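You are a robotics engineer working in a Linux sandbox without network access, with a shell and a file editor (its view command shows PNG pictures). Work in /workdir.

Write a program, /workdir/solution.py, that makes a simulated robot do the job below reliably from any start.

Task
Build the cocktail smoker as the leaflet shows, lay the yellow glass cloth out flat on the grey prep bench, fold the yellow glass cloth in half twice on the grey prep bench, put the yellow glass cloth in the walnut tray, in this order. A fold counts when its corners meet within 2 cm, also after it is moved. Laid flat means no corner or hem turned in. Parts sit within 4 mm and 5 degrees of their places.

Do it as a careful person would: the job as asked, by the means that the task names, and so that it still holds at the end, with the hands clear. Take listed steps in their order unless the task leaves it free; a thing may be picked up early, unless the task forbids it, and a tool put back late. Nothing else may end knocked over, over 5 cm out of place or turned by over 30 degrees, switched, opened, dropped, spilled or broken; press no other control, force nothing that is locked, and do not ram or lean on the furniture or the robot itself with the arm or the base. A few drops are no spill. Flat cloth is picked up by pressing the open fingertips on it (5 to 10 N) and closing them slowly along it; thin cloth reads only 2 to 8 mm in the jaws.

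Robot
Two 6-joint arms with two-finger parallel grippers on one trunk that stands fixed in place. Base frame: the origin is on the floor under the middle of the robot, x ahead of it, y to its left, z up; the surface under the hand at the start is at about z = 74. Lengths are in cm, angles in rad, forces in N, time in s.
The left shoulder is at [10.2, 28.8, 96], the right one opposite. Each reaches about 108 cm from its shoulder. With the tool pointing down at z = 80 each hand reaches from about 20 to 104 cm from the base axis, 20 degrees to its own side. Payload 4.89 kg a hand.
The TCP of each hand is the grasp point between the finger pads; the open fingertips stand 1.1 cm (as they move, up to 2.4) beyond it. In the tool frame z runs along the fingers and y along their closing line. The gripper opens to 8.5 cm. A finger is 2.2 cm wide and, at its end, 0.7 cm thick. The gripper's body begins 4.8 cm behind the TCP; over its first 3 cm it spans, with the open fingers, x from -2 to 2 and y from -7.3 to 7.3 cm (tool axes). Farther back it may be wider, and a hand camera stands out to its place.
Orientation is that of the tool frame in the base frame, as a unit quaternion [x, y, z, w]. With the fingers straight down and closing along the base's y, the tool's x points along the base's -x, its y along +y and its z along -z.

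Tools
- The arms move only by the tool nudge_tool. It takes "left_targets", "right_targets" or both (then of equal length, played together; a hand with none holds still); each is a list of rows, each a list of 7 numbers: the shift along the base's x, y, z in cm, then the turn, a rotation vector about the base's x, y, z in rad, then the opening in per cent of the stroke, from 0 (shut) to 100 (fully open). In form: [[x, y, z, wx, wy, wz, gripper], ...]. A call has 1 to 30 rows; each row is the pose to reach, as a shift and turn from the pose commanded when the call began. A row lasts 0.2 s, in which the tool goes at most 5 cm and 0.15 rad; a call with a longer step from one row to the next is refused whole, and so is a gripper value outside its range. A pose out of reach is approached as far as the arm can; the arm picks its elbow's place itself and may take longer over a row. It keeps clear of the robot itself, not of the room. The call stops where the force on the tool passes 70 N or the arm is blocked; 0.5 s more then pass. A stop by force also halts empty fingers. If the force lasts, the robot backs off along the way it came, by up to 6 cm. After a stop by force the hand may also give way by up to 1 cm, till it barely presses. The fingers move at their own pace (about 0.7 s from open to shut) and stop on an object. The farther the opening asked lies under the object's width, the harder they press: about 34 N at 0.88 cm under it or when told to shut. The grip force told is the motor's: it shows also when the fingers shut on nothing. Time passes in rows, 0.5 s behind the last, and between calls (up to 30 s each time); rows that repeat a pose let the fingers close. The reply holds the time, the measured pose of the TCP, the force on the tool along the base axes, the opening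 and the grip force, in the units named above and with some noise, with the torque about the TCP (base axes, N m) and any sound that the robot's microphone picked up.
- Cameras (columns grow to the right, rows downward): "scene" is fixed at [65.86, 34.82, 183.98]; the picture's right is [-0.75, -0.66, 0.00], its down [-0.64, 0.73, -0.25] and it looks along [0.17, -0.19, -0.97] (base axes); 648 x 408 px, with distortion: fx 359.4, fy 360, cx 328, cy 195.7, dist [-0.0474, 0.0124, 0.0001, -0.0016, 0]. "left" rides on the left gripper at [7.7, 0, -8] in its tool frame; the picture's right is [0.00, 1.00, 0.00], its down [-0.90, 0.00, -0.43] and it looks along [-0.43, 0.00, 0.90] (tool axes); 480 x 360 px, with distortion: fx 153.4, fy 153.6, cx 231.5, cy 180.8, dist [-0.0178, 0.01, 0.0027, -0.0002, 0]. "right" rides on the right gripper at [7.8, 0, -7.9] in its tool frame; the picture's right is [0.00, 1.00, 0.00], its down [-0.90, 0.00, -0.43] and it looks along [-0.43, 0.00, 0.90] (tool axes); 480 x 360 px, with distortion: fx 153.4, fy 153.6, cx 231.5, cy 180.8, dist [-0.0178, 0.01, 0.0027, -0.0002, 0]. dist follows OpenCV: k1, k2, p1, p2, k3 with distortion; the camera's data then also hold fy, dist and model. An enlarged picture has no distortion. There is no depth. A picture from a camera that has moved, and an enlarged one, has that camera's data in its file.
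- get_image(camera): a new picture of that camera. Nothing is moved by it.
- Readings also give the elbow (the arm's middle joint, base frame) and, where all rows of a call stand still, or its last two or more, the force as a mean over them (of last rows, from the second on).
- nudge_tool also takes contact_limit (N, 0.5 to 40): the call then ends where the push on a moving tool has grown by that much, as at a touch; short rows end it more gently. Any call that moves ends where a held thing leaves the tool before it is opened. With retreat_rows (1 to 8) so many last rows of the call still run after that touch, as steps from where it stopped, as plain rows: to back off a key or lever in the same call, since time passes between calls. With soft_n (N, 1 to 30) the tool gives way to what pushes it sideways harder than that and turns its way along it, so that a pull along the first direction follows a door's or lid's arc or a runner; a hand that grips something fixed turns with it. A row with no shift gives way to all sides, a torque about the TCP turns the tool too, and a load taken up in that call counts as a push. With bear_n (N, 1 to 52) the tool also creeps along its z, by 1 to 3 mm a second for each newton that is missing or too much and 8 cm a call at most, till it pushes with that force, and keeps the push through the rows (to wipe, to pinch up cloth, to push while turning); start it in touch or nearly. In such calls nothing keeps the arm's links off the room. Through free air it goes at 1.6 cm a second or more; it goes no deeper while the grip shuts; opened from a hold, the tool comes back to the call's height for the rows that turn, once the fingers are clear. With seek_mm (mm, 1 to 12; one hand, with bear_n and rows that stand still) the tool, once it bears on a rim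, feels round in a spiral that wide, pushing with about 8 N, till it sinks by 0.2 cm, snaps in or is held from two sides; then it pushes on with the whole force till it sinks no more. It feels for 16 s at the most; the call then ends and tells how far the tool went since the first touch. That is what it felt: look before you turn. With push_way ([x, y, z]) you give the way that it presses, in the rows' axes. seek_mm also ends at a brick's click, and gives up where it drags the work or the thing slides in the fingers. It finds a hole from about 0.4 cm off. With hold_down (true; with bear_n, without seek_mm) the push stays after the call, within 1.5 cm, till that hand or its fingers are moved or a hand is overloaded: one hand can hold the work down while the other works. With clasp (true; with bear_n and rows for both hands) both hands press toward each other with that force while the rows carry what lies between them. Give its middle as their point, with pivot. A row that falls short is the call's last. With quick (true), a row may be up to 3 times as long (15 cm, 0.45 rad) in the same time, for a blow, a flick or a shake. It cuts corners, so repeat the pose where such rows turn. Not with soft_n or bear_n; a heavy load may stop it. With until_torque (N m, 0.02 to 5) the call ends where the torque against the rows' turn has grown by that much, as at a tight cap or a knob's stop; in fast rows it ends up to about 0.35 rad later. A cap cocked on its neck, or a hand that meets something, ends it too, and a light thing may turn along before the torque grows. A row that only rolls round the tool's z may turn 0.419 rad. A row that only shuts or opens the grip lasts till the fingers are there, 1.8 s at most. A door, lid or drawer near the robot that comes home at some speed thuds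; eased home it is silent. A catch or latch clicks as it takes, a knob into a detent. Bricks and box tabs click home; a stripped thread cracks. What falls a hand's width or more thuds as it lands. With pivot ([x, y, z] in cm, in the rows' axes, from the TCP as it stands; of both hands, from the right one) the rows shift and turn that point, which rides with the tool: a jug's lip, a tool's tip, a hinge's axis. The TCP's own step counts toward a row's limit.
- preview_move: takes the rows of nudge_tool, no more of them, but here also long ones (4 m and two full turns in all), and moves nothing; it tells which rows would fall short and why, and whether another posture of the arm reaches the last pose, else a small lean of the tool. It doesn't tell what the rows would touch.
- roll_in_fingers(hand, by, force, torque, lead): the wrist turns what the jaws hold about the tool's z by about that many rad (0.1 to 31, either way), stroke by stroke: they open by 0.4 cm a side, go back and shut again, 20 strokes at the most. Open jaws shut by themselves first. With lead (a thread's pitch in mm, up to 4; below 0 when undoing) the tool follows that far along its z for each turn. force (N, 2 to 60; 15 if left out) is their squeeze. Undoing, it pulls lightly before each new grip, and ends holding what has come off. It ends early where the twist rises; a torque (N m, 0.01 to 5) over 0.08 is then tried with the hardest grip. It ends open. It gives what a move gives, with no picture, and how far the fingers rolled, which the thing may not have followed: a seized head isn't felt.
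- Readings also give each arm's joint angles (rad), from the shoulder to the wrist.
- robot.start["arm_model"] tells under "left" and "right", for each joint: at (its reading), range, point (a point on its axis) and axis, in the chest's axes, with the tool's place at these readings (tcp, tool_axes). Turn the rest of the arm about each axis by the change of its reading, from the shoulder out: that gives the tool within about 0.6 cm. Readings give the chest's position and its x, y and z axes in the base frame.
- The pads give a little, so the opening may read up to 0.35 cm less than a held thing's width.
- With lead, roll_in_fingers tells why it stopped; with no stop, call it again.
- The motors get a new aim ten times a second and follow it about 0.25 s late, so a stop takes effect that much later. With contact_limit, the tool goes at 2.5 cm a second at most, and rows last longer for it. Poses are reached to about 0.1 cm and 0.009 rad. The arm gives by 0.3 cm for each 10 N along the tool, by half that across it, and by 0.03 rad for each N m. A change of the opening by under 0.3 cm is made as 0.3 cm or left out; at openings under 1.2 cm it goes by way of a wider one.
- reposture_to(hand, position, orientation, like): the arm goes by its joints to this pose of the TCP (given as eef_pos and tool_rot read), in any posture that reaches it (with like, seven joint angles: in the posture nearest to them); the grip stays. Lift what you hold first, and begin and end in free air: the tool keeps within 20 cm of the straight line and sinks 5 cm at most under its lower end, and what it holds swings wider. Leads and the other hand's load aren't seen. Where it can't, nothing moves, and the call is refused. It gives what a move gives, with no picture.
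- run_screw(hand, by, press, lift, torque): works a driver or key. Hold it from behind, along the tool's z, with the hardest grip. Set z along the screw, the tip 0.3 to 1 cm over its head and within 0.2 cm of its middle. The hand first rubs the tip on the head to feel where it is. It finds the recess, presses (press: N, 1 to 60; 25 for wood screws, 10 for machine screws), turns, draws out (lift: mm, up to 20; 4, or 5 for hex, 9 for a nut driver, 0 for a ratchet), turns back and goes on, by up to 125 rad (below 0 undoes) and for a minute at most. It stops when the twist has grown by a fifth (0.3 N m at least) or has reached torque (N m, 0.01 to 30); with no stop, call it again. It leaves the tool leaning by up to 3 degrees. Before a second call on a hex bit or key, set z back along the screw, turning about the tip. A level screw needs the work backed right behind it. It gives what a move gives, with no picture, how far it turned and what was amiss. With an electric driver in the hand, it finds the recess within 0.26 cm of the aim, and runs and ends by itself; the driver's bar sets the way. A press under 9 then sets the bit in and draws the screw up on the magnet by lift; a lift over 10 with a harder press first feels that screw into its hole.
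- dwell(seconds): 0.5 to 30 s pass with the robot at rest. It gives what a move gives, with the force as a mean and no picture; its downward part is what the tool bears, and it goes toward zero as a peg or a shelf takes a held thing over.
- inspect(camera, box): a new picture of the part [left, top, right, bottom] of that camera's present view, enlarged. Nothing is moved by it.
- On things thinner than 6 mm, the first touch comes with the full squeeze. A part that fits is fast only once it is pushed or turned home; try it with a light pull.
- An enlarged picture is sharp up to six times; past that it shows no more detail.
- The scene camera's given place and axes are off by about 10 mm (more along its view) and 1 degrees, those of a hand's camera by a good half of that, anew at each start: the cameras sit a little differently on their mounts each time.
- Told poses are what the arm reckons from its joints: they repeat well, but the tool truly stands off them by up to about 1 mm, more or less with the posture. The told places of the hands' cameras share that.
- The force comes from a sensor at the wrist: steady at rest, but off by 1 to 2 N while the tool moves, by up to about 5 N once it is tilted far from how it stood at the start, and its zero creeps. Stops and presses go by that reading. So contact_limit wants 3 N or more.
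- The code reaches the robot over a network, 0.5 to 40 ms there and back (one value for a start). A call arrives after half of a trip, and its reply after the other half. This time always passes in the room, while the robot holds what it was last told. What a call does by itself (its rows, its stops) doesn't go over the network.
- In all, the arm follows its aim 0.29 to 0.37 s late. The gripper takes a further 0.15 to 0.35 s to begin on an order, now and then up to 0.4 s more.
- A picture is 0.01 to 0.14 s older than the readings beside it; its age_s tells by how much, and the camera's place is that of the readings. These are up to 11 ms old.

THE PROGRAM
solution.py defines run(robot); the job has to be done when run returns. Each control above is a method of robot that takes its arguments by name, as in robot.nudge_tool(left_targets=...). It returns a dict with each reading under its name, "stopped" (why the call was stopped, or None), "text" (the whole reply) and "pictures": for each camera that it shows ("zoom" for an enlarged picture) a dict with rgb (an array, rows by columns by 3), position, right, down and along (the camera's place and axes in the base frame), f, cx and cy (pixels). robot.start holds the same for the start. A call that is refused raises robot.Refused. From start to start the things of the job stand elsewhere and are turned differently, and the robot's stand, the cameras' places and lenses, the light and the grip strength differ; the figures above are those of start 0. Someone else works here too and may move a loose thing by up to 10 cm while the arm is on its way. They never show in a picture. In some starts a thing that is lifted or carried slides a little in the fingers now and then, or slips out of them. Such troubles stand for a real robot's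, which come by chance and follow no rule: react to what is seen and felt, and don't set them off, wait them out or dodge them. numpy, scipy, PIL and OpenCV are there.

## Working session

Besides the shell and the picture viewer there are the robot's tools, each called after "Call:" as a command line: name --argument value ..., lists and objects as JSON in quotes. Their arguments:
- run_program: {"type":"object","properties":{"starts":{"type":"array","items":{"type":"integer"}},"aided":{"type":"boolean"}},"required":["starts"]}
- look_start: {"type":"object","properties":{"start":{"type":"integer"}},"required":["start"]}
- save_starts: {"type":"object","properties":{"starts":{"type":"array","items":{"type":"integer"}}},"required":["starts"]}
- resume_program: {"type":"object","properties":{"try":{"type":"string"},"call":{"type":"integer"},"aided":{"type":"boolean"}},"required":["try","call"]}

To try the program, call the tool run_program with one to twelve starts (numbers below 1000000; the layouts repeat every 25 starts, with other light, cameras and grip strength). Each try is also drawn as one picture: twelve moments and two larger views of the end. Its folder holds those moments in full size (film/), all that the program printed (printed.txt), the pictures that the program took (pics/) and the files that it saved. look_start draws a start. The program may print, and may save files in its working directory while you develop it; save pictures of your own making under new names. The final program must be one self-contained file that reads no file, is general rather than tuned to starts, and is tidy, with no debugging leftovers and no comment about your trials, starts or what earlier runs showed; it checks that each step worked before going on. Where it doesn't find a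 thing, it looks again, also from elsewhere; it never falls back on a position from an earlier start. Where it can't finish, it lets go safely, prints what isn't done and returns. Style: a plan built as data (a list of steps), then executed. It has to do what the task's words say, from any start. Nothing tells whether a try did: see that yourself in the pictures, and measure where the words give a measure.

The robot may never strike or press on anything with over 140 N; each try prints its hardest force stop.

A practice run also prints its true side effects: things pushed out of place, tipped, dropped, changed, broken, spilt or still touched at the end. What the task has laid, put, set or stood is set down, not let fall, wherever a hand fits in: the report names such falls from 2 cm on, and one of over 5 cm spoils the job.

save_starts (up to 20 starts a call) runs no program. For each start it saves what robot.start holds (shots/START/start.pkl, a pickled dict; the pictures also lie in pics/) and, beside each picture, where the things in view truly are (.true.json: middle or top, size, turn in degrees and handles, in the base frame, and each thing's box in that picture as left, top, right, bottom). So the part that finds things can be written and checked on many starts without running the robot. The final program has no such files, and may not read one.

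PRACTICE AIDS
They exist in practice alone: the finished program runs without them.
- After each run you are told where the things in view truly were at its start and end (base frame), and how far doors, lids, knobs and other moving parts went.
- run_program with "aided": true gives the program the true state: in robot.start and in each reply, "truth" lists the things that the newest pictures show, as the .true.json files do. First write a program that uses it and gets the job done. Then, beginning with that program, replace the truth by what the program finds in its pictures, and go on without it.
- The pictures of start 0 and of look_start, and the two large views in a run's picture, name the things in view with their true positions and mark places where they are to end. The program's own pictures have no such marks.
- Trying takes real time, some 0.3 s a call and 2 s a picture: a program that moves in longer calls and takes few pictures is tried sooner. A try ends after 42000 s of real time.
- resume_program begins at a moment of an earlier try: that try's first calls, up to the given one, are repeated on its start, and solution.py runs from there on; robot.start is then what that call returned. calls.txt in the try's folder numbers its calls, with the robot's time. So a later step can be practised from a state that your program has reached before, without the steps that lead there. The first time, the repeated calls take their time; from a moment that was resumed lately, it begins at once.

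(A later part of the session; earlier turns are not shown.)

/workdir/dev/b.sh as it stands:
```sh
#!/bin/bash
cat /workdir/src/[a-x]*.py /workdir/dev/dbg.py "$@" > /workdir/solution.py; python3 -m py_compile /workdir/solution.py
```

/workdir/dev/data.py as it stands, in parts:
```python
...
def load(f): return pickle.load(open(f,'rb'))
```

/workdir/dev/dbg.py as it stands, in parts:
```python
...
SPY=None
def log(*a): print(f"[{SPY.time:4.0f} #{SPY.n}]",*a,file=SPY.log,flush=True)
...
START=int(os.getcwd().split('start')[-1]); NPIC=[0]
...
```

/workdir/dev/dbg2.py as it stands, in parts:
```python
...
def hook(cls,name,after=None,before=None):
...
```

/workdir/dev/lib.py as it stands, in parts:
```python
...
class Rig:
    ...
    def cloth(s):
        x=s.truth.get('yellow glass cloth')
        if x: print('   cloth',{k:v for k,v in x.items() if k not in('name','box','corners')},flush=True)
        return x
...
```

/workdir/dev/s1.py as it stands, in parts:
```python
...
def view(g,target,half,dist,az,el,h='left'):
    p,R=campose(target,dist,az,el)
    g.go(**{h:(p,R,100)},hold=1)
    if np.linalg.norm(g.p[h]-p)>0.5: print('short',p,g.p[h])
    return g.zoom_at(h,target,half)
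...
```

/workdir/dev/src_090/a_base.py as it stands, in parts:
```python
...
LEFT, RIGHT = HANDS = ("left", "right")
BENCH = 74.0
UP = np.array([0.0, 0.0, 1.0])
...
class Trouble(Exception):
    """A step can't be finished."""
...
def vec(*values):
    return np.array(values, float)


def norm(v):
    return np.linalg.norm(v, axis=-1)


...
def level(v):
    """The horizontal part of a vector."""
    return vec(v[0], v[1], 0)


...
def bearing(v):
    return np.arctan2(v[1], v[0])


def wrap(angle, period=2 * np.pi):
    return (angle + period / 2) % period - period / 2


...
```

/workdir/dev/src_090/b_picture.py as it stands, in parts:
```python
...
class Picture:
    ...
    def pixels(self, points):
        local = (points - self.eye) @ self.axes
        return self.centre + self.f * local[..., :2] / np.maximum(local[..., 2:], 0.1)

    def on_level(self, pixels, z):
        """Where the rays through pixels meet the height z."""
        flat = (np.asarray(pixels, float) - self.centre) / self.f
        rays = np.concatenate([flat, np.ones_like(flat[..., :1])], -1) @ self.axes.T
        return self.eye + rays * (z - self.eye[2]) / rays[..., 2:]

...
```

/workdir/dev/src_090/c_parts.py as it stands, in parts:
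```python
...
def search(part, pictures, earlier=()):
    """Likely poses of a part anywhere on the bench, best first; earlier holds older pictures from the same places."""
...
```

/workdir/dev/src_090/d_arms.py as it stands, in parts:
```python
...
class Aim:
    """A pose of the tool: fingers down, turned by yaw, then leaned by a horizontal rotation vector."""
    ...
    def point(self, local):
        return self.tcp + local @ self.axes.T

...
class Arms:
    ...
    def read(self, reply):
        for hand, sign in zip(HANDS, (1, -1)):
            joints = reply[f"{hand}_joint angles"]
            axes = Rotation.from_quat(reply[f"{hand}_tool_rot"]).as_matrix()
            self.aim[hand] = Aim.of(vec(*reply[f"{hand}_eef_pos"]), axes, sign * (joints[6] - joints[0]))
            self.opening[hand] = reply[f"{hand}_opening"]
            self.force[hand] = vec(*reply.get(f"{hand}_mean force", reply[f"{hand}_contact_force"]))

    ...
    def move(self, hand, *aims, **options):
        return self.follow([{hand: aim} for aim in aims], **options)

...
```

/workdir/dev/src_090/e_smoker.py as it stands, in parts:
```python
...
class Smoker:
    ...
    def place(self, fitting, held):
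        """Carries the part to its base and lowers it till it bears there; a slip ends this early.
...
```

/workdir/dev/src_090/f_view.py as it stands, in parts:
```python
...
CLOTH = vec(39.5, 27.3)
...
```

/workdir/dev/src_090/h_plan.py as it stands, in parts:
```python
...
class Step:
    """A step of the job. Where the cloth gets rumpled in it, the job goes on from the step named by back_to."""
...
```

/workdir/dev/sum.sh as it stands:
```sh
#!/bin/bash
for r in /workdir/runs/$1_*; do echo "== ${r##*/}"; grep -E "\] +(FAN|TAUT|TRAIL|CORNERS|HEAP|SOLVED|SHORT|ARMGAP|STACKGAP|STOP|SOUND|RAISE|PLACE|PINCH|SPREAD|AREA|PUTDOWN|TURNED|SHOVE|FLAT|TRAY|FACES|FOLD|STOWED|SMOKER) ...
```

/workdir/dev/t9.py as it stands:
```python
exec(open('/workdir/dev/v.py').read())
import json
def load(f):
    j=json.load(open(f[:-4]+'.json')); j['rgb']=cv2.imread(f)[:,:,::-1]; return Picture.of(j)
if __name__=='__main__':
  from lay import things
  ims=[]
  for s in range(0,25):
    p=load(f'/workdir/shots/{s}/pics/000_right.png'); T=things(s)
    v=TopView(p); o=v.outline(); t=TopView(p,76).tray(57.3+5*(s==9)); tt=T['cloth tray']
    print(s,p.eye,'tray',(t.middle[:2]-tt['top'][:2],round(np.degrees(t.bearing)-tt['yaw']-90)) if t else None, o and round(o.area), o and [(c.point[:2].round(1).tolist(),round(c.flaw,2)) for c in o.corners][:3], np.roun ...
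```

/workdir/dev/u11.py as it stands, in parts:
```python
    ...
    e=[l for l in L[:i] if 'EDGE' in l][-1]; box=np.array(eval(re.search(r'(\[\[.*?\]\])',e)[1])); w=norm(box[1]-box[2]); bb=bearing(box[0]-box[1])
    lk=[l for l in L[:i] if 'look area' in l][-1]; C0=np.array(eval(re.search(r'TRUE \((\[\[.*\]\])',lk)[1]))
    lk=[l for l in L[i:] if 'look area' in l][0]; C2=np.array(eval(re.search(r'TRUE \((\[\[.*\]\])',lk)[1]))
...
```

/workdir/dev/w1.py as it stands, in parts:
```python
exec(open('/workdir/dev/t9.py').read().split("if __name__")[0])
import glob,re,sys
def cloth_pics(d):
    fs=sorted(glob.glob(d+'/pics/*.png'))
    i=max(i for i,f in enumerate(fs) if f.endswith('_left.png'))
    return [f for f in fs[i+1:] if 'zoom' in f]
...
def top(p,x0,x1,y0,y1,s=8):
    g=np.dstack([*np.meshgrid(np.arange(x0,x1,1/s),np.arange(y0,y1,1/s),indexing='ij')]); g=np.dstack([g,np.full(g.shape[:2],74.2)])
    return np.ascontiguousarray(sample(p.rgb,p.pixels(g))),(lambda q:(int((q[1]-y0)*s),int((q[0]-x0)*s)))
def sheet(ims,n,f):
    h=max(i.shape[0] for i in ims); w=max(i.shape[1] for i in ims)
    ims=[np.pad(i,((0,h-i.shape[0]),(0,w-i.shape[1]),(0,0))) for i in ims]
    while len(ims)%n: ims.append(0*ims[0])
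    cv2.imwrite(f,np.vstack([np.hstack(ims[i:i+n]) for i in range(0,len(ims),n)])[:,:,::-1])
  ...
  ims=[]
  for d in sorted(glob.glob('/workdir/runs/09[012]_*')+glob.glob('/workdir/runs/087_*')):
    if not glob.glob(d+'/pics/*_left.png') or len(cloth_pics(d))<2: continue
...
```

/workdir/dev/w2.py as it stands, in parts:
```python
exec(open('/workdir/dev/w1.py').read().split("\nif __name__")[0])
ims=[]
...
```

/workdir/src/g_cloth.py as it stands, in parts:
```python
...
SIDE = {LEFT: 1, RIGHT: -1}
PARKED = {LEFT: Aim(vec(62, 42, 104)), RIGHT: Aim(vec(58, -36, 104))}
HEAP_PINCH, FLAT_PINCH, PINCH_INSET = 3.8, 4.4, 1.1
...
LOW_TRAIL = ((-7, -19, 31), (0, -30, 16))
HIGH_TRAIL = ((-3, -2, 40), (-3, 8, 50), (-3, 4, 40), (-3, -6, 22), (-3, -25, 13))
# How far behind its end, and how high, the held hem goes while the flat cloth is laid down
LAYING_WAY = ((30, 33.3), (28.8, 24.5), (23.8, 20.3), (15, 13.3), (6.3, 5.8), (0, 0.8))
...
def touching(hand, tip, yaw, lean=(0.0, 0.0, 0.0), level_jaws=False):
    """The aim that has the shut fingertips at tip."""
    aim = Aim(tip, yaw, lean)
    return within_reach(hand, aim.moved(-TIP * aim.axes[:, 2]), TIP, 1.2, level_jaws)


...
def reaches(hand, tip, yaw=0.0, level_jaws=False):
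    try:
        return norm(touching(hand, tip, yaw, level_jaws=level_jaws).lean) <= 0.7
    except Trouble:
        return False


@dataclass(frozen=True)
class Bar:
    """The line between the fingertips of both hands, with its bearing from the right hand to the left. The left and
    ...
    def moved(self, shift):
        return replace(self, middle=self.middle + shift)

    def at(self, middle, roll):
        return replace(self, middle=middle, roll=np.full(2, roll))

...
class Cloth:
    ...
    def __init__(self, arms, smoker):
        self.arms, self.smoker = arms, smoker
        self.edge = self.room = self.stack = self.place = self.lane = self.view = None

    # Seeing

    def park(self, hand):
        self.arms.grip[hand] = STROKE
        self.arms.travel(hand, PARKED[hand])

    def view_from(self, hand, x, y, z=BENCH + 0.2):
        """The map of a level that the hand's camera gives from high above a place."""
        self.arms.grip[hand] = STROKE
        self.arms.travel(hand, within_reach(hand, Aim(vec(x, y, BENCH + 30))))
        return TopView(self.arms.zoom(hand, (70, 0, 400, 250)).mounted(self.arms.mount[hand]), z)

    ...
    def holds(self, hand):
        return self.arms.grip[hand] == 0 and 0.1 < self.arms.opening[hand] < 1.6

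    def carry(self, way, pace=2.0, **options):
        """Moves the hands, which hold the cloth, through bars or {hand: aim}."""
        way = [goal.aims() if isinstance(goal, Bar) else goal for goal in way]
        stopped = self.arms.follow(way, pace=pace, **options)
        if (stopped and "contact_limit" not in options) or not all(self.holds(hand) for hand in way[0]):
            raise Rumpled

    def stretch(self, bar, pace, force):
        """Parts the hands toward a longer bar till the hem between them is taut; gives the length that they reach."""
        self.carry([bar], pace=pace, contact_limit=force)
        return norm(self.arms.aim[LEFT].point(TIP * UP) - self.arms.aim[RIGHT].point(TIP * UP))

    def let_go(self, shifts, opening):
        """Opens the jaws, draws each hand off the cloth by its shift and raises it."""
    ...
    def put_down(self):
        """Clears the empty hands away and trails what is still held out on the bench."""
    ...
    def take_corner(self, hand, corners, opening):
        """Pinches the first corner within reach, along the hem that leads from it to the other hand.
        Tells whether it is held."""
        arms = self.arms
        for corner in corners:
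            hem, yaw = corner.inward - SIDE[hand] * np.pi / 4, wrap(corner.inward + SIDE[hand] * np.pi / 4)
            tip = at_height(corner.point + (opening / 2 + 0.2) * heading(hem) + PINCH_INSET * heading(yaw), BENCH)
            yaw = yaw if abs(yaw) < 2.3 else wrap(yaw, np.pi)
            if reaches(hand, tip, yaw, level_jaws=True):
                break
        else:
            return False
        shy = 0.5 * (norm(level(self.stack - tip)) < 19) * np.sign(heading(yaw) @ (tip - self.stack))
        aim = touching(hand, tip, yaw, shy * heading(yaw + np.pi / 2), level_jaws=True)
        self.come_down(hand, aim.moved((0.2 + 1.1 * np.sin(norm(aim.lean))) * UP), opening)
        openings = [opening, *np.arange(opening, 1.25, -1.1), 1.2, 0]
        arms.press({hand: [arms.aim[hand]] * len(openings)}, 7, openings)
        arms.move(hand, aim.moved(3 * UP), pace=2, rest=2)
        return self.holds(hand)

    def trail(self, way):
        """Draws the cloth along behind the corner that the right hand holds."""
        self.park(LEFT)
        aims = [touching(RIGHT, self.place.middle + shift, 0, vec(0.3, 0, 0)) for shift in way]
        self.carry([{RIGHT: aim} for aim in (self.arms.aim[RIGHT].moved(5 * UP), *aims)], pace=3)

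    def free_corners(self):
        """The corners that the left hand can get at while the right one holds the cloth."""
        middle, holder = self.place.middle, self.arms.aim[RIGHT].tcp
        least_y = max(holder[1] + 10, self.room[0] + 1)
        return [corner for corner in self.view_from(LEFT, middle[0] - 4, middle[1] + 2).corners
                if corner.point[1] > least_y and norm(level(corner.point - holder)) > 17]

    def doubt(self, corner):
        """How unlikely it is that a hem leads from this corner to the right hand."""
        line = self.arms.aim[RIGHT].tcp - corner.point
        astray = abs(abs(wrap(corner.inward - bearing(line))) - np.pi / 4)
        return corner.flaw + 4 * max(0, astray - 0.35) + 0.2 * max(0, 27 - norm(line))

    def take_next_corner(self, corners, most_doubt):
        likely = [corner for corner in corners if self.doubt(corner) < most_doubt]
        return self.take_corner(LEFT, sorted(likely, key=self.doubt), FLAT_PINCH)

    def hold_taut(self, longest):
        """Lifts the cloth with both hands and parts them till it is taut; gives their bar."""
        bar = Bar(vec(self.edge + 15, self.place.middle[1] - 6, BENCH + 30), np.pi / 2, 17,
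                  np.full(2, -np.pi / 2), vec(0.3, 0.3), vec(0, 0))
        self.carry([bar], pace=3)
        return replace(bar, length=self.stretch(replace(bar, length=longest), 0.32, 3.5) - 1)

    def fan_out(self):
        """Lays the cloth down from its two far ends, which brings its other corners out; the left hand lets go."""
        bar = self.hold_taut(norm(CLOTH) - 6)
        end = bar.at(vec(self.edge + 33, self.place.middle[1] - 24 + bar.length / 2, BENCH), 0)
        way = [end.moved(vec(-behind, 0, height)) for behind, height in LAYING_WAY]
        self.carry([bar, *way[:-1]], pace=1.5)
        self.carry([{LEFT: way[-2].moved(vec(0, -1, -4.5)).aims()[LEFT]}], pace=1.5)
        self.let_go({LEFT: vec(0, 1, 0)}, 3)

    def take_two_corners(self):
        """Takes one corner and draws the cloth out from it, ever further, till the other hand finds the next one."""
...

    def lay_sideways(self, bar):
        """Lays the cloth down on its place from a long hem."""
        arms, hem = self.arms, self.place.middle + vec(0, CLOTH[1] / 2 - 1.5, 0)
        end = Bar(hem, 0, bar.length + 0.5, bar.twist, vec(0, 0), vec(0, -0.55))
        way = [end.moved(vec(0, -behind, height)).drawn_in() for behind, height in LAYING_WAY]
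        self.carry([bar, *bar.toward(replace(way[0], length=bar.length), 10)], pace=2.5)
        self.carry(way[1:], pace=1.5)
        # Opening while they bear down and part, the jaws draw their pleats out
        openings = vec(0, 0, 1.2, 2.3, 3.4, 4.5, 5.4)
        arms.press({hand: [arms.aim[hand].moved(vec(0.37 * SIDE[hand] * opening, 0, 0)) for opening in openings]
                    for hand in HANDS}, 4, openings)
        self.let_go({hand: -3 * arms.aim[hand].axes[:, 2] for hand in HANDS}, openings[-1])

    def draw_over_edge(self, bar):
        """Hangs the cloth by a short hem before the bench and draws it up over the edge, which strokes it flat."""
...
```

```bash
cd /workdir && cat > dev/w3.py <<'E'
exec(open('/workdir/dev/w1.py').read().split("\nif __name__")[0])
ims=[]; only=sys.argv[2]
for d in sys.argv[3:]:
    d='/workdir/runs/'+d; L=open(d+'/log.txt').read().split('\n')
    I=[i for i,l in enumerate(L) if '] look' in l][1:]; fs=cloth_pics(d)
    for i,f in zip(I,fs):
        prev=[l for l in L[:i] if re.search('SPREAD|FAN|TRAIL|PUTDOWN|SHOVE|HEAP',l)][-1].split('] ')[1].split()[0] if i>I[0] else 'START'
        if not re.search(only,prev): continue
        p=load(f); im,px=top(p,54,104,-22,34,5)
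        C=np.array(eval(re.search(r'TRUE \((\[\[.*\]\])',L[i])[1]))
        for k,c in enumerate(C): cv2.putText(im,str(k),px(p.on_level(p.pixels(c),74.2)+vec(1,-0.8,0)),0,0.45,(255,0,0),1)
        cv2.putText(im,f'{d[-4:]} {f[-12:-9]} {prev}',(2,12),0,0.45,(0,255,0),1); ims.append(im)
sheet(ims,6,sys.argv[1])
E
python3 dev/w3.py /tmp/e.png . 093_start2305 093_start2320
```

```text
(no output)
```

View /tmp/e.png

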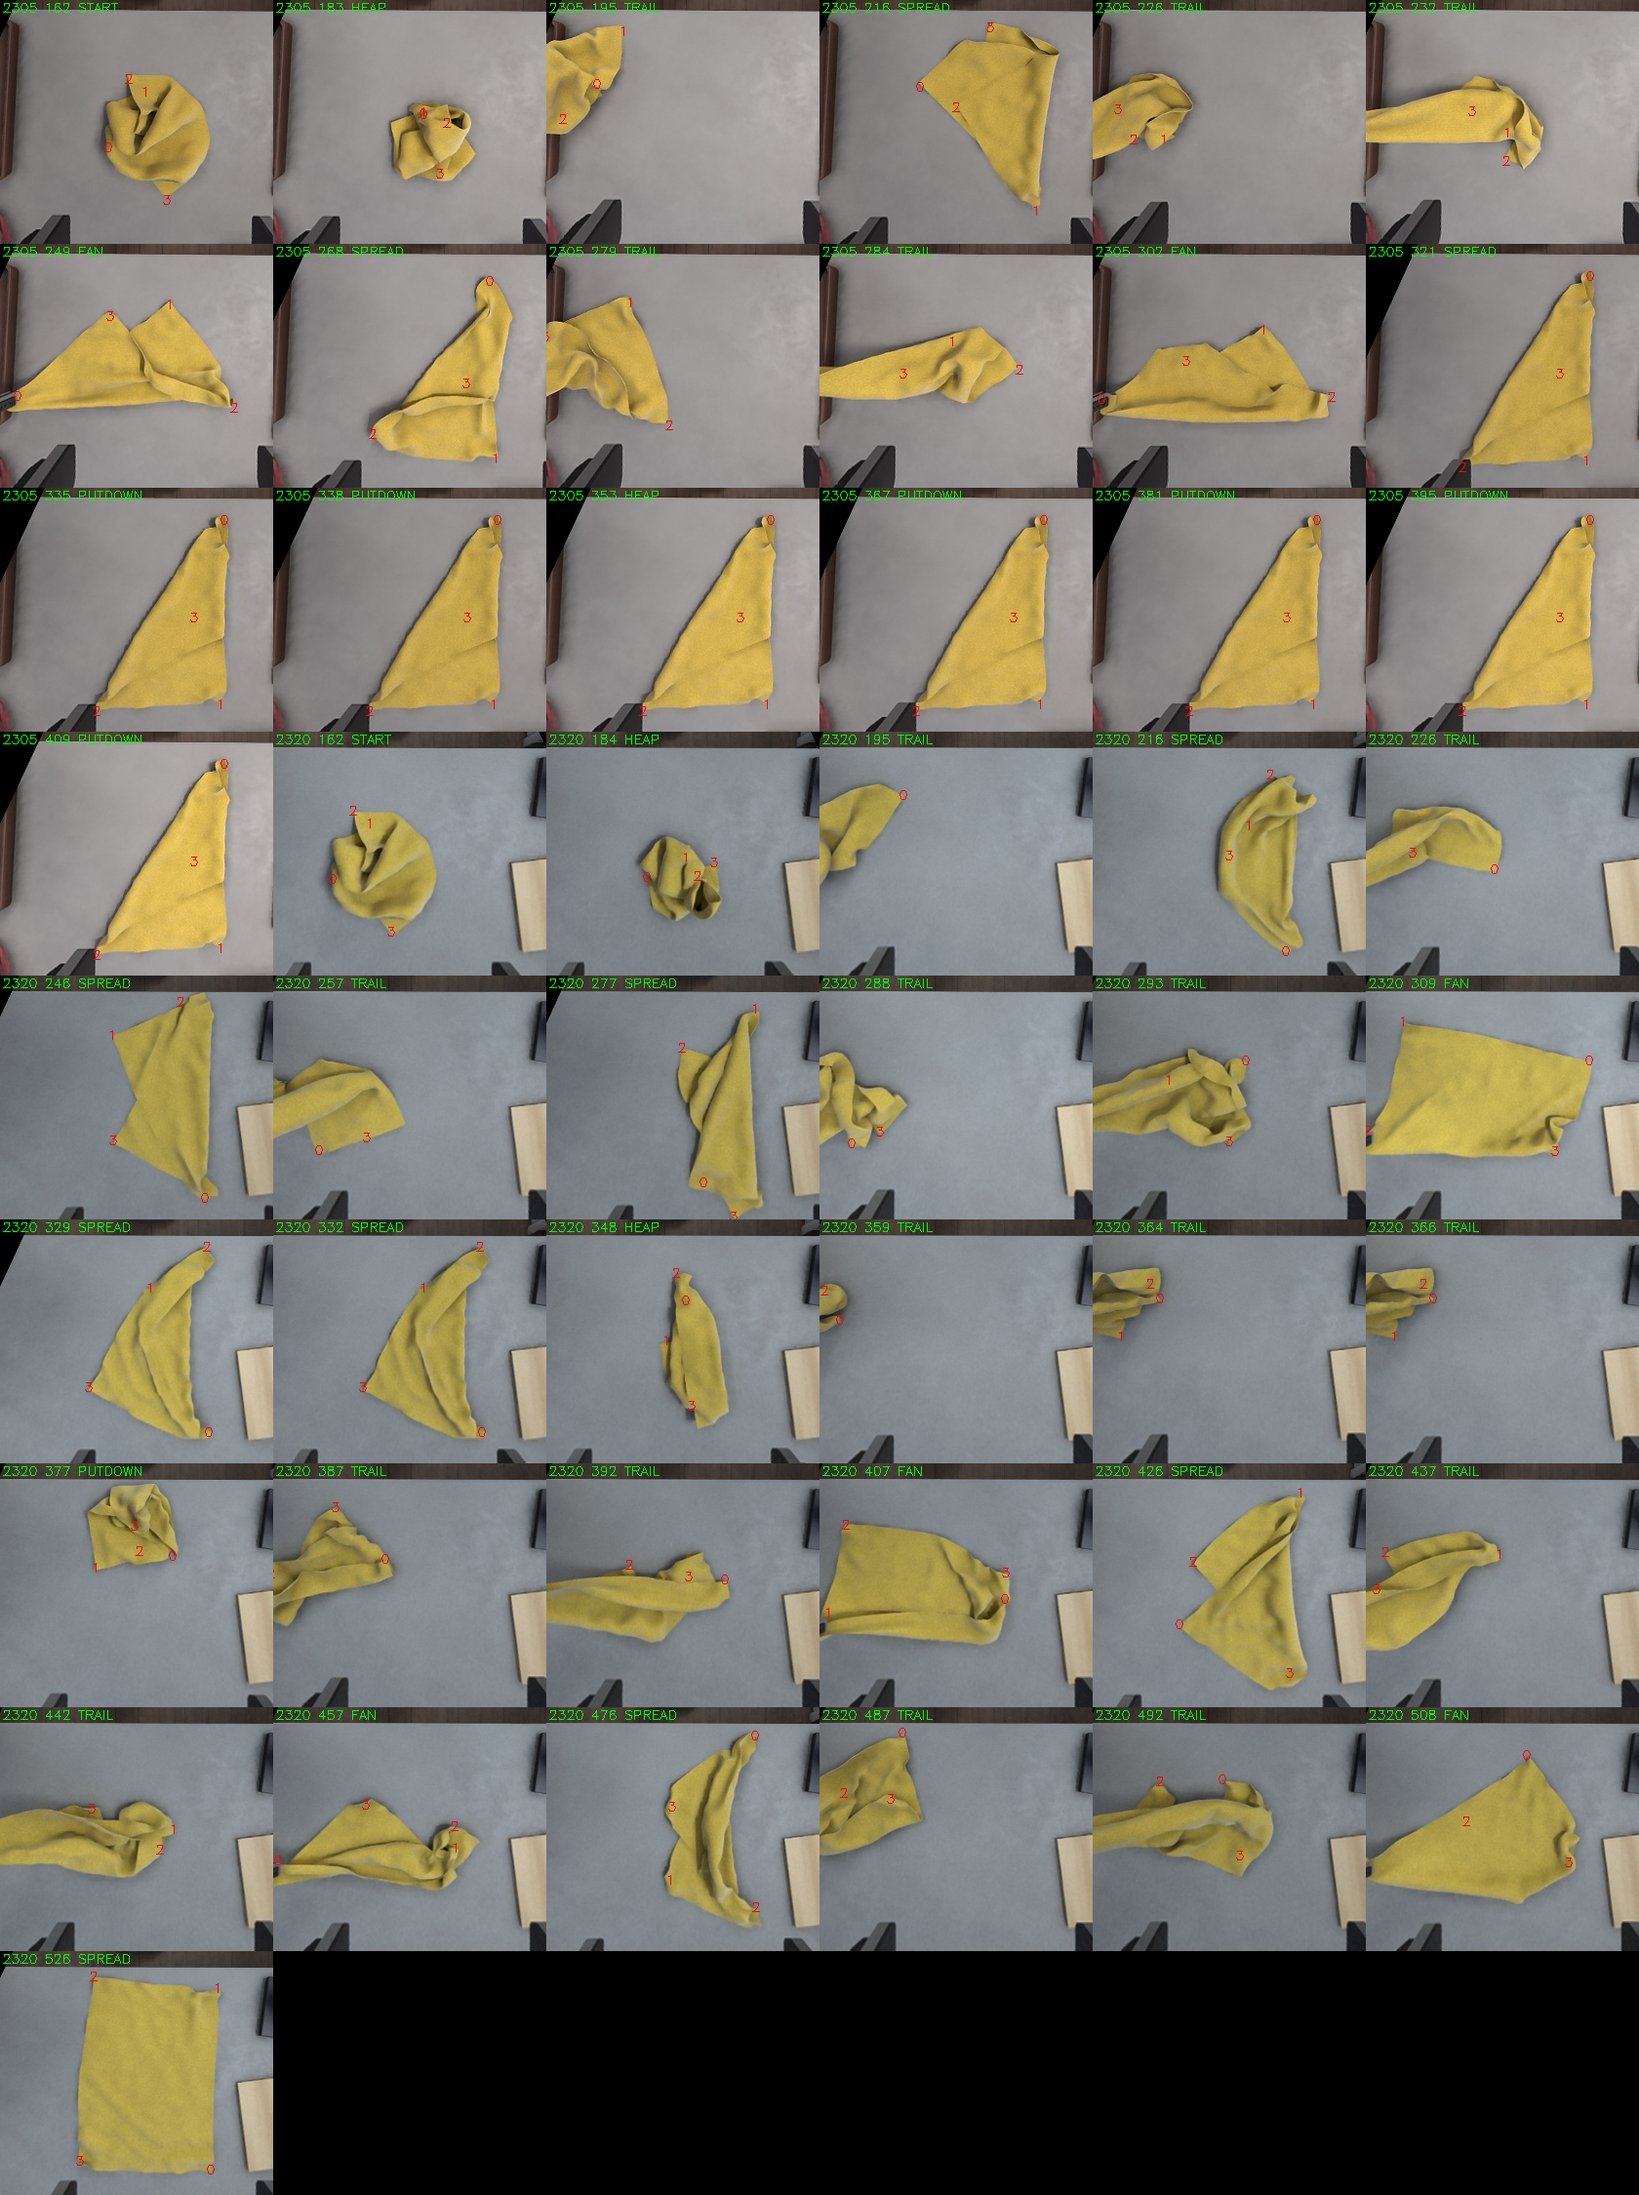

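```bash
cd /workdir && sed -i 's/top(p,54,104,-22,34,5)/top(p,*eval(os.environ.get("B","54,104,-22,34,5")))/; s/^ims=\[\]; only/import os\nims=[]; only/' dev/w3.py && B=55,93,-26,32,4.5 python3 dev/w3.py /tmp/e.png FAN $(cd runs; ls -d 093_*); grep -h SHORT runs/093_*/log.txt | head -3; grep -c SHORT runs/090_*/log.txt | tr '\n' ' '
```

```text
[ 382 #118]    SHORT ['left hand out of reach, approached as far as the arm can: row 7 (row 7: joint 3 at its end (1 is at the shoulder); short by 0.2 cm and 0.0 rad)'] ['run', 'drill', 'g', 'spread', 'lay_sideways', 'press', 'play', 'play']
[ 789 #247]    SHORT ['left hand out of reach, approached as far as the arm can: row 6 (row 6: joint 3 at its end (1 is at the shoulder); short by 0.1 cm and 0.0 rad)'] ['run', 'drill', 'g', 'spread', 'lay_sideways', 'press', 'play', 'play']
[ 944 #289]    SHORT ['left hand out of reach, approached as far as the arm can: row 7 (row 7: joint 3 at its end (1 is at the shoulder); short by 0.3 cm and 0.0 rad)'] ['run', 'drill', 'g', 'spread', 'lay_sideways', 'press', 'play', 'play']
runs/090_start2201/log.txt:1 runs/090_start2202/log.txt:1 runs/090_start2204/log.txt:1 runs/090_start2205/log.txt:0 runs/090_start2208/log.txt:1 runs/090_start2210/log.txt:1 runs/090_start2213/log.txt:1 runs/090_start2214/log.txt:1 runs/090_start2216/log.txt:0 runs/090_start2218/log.txt:1 runs/090_start2220/log.txt:0 runs/090_start2223/log.txt:1 
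```

View /tmp/e.png

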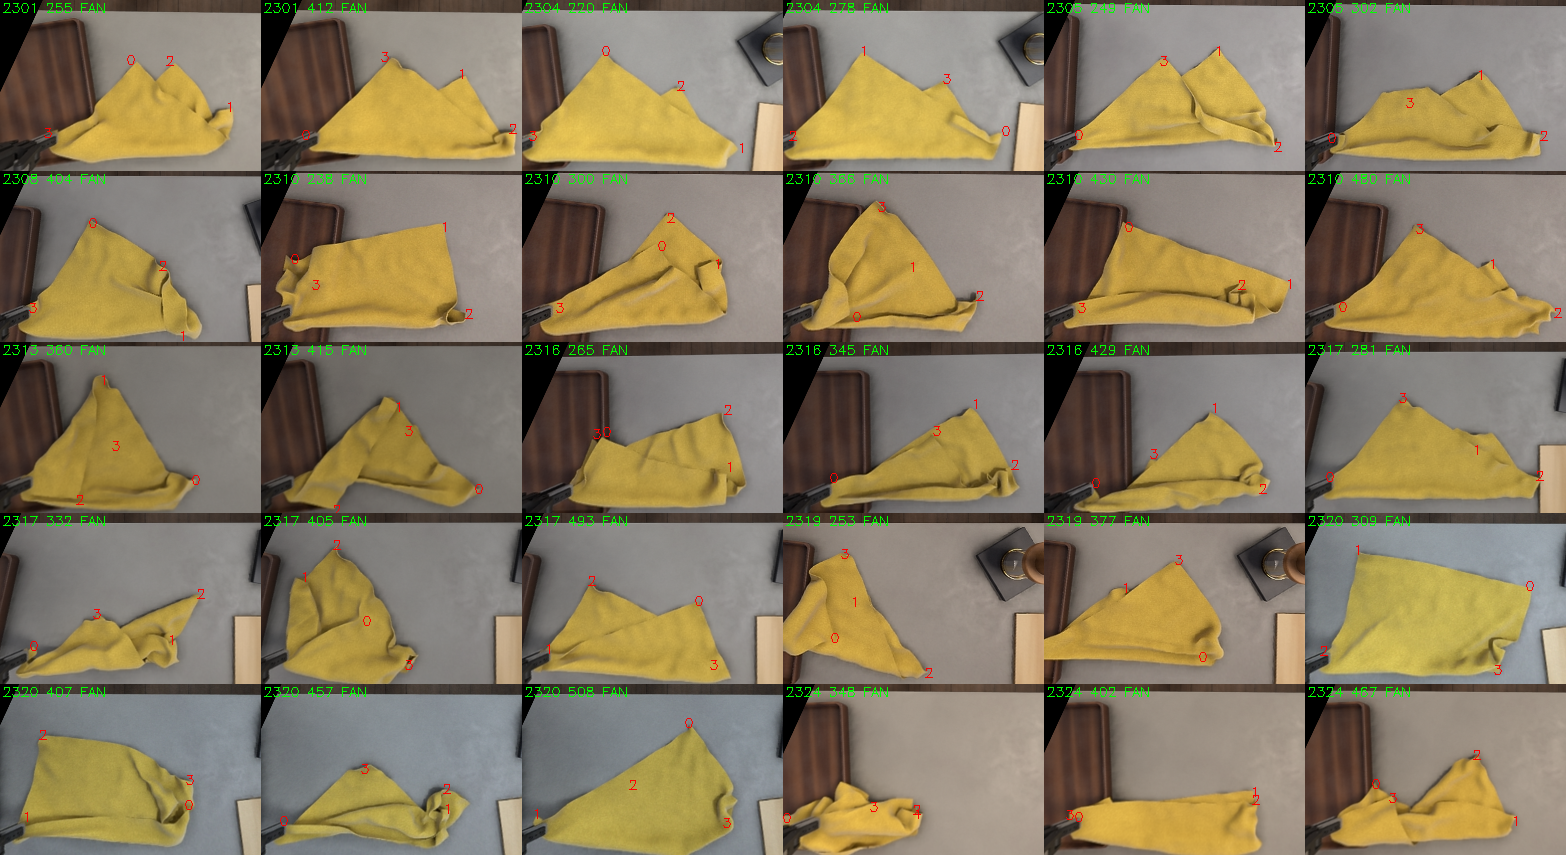

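```bash
cd /workdir && python3 - <<'E'
s=open('src/g_cloth.py').read()
a=s.index('    def trail(self, way):'); b=s.index('    def lay_sideways(self, bar):')
new='''    def trail(self, way):
        """Draws the cloth along behind the corner that the right hand holds."""
        self.park(LEFT)
        aims = [touching(RIGHT, self.place.middle + shift, 0, vec(0.3, 0, 0)) for shift in way]
        self.carry([{RIGHT: aim} for aim in (self.arms.aim[RIGHT].moved(5 * UP), *aims)], pace=3)

    def take_other_corner(self, cost, highest=np.inf):
        """Pinches with the left hand the free corner of the least cost; tells whether one is held."""
        middle, holder = self.place.middle, self.arms.aim[RIGHT].tcp
        corners = [corner for corner in self.view_from(LEFT, middle[0] - 4, middle[1] + 2).corners
                   if corner.point[1] > max(holder[1] + 3, self.room[0] + 1)
                   and norm(level(corner.point - holder)) > 17 and cost(corner, holder) < highest]
        return self.take_corner(LEFT, sorted(corners, key=lambda corner: cost(corner, holder)), FLAT_PINCH)

    def hold_taut(self):
        """Lifts the cloth with both hands and parts them till it is taut; gives their bar."""
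        if not self.holds(LEFT):
            raise Rumpled
        bar = Bar(vec(self.edge + 15, self.place.middle[1] - 6, BENCH + 30), np.pi / 2, 17,
                  np.full(2, -np.pi / 2), vec(0.3, 0.3), vec(0, 0))
        self.carry([bar], pace=3)
        return replace(bar, length=self.stretch(replace(bar, length=norm(CLOTH) - 6), 0.32, 3.5) - 1)

    def fan_out(self, bar):
        """Lays the cloth down from two far ends, which brings its other corners out; the left hand lets go."""
        end = bar.at(vec(self.edge + 33, self.place.middle[1] - 4, BENCH), 0)
        way = [end.moved(vec(-behind, 0, height)) for behind, height in LAYING_WAY[:-1]]
        self.carry([bar, *way], pace=1.5)
        self.carry([{LEFT: way[-1].moved(vec(0, -1, -4.5)).aims()[LEFT]}], pace=1.5)
        self.let_go({LEFT: vec(0, 1, 0)}, 3)

    def take_hem(self):
        """Takes the two corners of a hem and holds it taut; gives the hands' bar.
        Where trailing the cloth from the first corner doesn't bring out the second, the cloth is fanned out."""
        self.park(LEFT)
        if not self.take_corner(RIGHT, self.view.corners, HEAP_PINCH):
            raise Rumpled
        self.trail(LOW_TRAIL)
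        clear = self.take_other_corner(doubt, 3)
        if not clear:
            self.trail(HIGH_TRAIL)
            self.take_other_corner(nearness)
        bar = self.hold_taut()
        if clear and bar.length < CLOTH[0] - 5:
            return bar
        self.fan_out(bar)
        self.take_other_corner(inwardness)
        return self.hold_taut()

    def spread(self):
        """Lays the cloth down from a taut hem, with its long sides pointing away from the robot."""
        bar = self.take_hem()
        if bar.length < CLOTH[1] - 2:
            self.draw_over_edge(bar)
        else:
            self.lay_sideways(bar)

'''
s=s[:a]+new+s[b:]
s=s.replace('''@dataclass(frozen=True)
class Bar:''','''def doubt(corner, holder):
    """How unlikely it is that a hem leads from this corner to the hand that holds the cloth."""
    line = holder - corner.point
    astray = abs(abs(wrap(corner.inward - bearing(line))) - np.pi / 4)
    return corner.flaw + 4 * max(0, astray - 0.35) + 0.2 * max(0, 27 - norm(line))


def nearness(corner, holder):
    """Least for a clean corner at the far end of the trailed cloth."""
    return corner.flaw - norm(corner.point - holder)


def inwardness(corner, holder):
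    """Least for the outermost corner of the fanned cloth, whose hem lies free all the way to the hand."""
    return 0.02 * corner.flaw - bearing(corner.point - holder)


@dataclass(frozen=True)
class Bar:''')
s=s.replace('''        Tells whether it is held."""
        arms = self.arms
        for corner in corners:''','''        Places where the last pinches missed are passed over. Tells whether it is held."""
        arms = self.arms
        for corner in sorted(corners, key=lambda corner: sum(norm(corner.point - miss) < 3 for miss in self.misses)):''')
s=s.replace('''            return False
        shy =''','''            return False
        self.misses.append(corner.point)
        shy =''')
s=s.replace('''        arms.move(hand, aim.moved(3 * UP), pace=2, rest=2)
        return self.holds(hand)''','''        arms.move(hand, aim.moved(3 * UP), pace=2, rest=2)
        if self.holds(hand):
            self.misses.clear()
        return self.holds(hand)''')
s=s.replace('''self.lane = self.view = None
''','''self.lane = self.view = None
        self.misses = []
''')
s=s.replace("(-3, -6, 22), (-3, -25, 13))","(-3, -8, 22), (-3, -32, 7))").replace("LEFT: Aim(vec(62, 42, 104))","LEFT: Aim(vec(62, 48, 104))")
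open('src/g_cloth.py','w').write(s)
E
diff dev/src_090/g_cloth.py src/g_cloth.py | grep -c .; grep -n "misses" src/g_cloth.py
cat > dev/r28.py <<'E'
hook(Cloth,'fan_out',lambda s,r,b:log('FAN'))
hook(Cloth,'hold_taut',lambda s,r:log('TAUT',round(r.length,1)))
hook(Cloth,'trail',lambda s,r,w:log('TRAIL'))
E
cat > dev/r27.py <<'E'
_mp=make_plan
def drill(cloth):
    rng=np.random.default_rng(START); arms=cloth.arms; kind=START%3
    cloth.look(); cloth.park(LEFT)
    cloth.take_corner(RIGHT,cloth.view.corners[(kind==1):],HEAP_PINCH)
    p=cloth.place.middle; yaw=rng.uniform(-1.5,1)
    arms.move(RIGHT,*[touching(RIGHT,p+vec(*d),yaw) for d in ((-3,0,25),(-3,0,49))],pace=3)
    if kind==2:
        arms.move(RIGHT,touching(RIGHT,p+vec(rng.uniform(-8,8),rng.uniform(-8,8),5),yaw),pace=3); cloth.let_go({RIGHT:np.zeros(3)},3)
    cloth.put_down(); log('HEAP',kind)
    _look=cloth.look
    def look(*a):
        if SPY.time>1150 and not a: raise Trouble('time')
        return _look(*a)
    cloth.look=look
def make_plan(smoker,cloth):
    p=_mp(smoker,cloth); return p[:7]+[Step('drill',drill,(cloth,)),p[7]]
E
sed -i 's/|SHORT|/|/' dev/sum.sh; dev/b.sh dev/r4.py dev/dbg2.py dev/r17.py dev/r28.py dev/r27.py
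```

```text
143
142:        self.misses = []
330:        for corner in sorted(corners, key=lambda corner: sum(norm(corner.point - miss) < 3 for miss in self.misses)):
338:        self.misses.append(corner.point)
346:            self.misses.clear()
```

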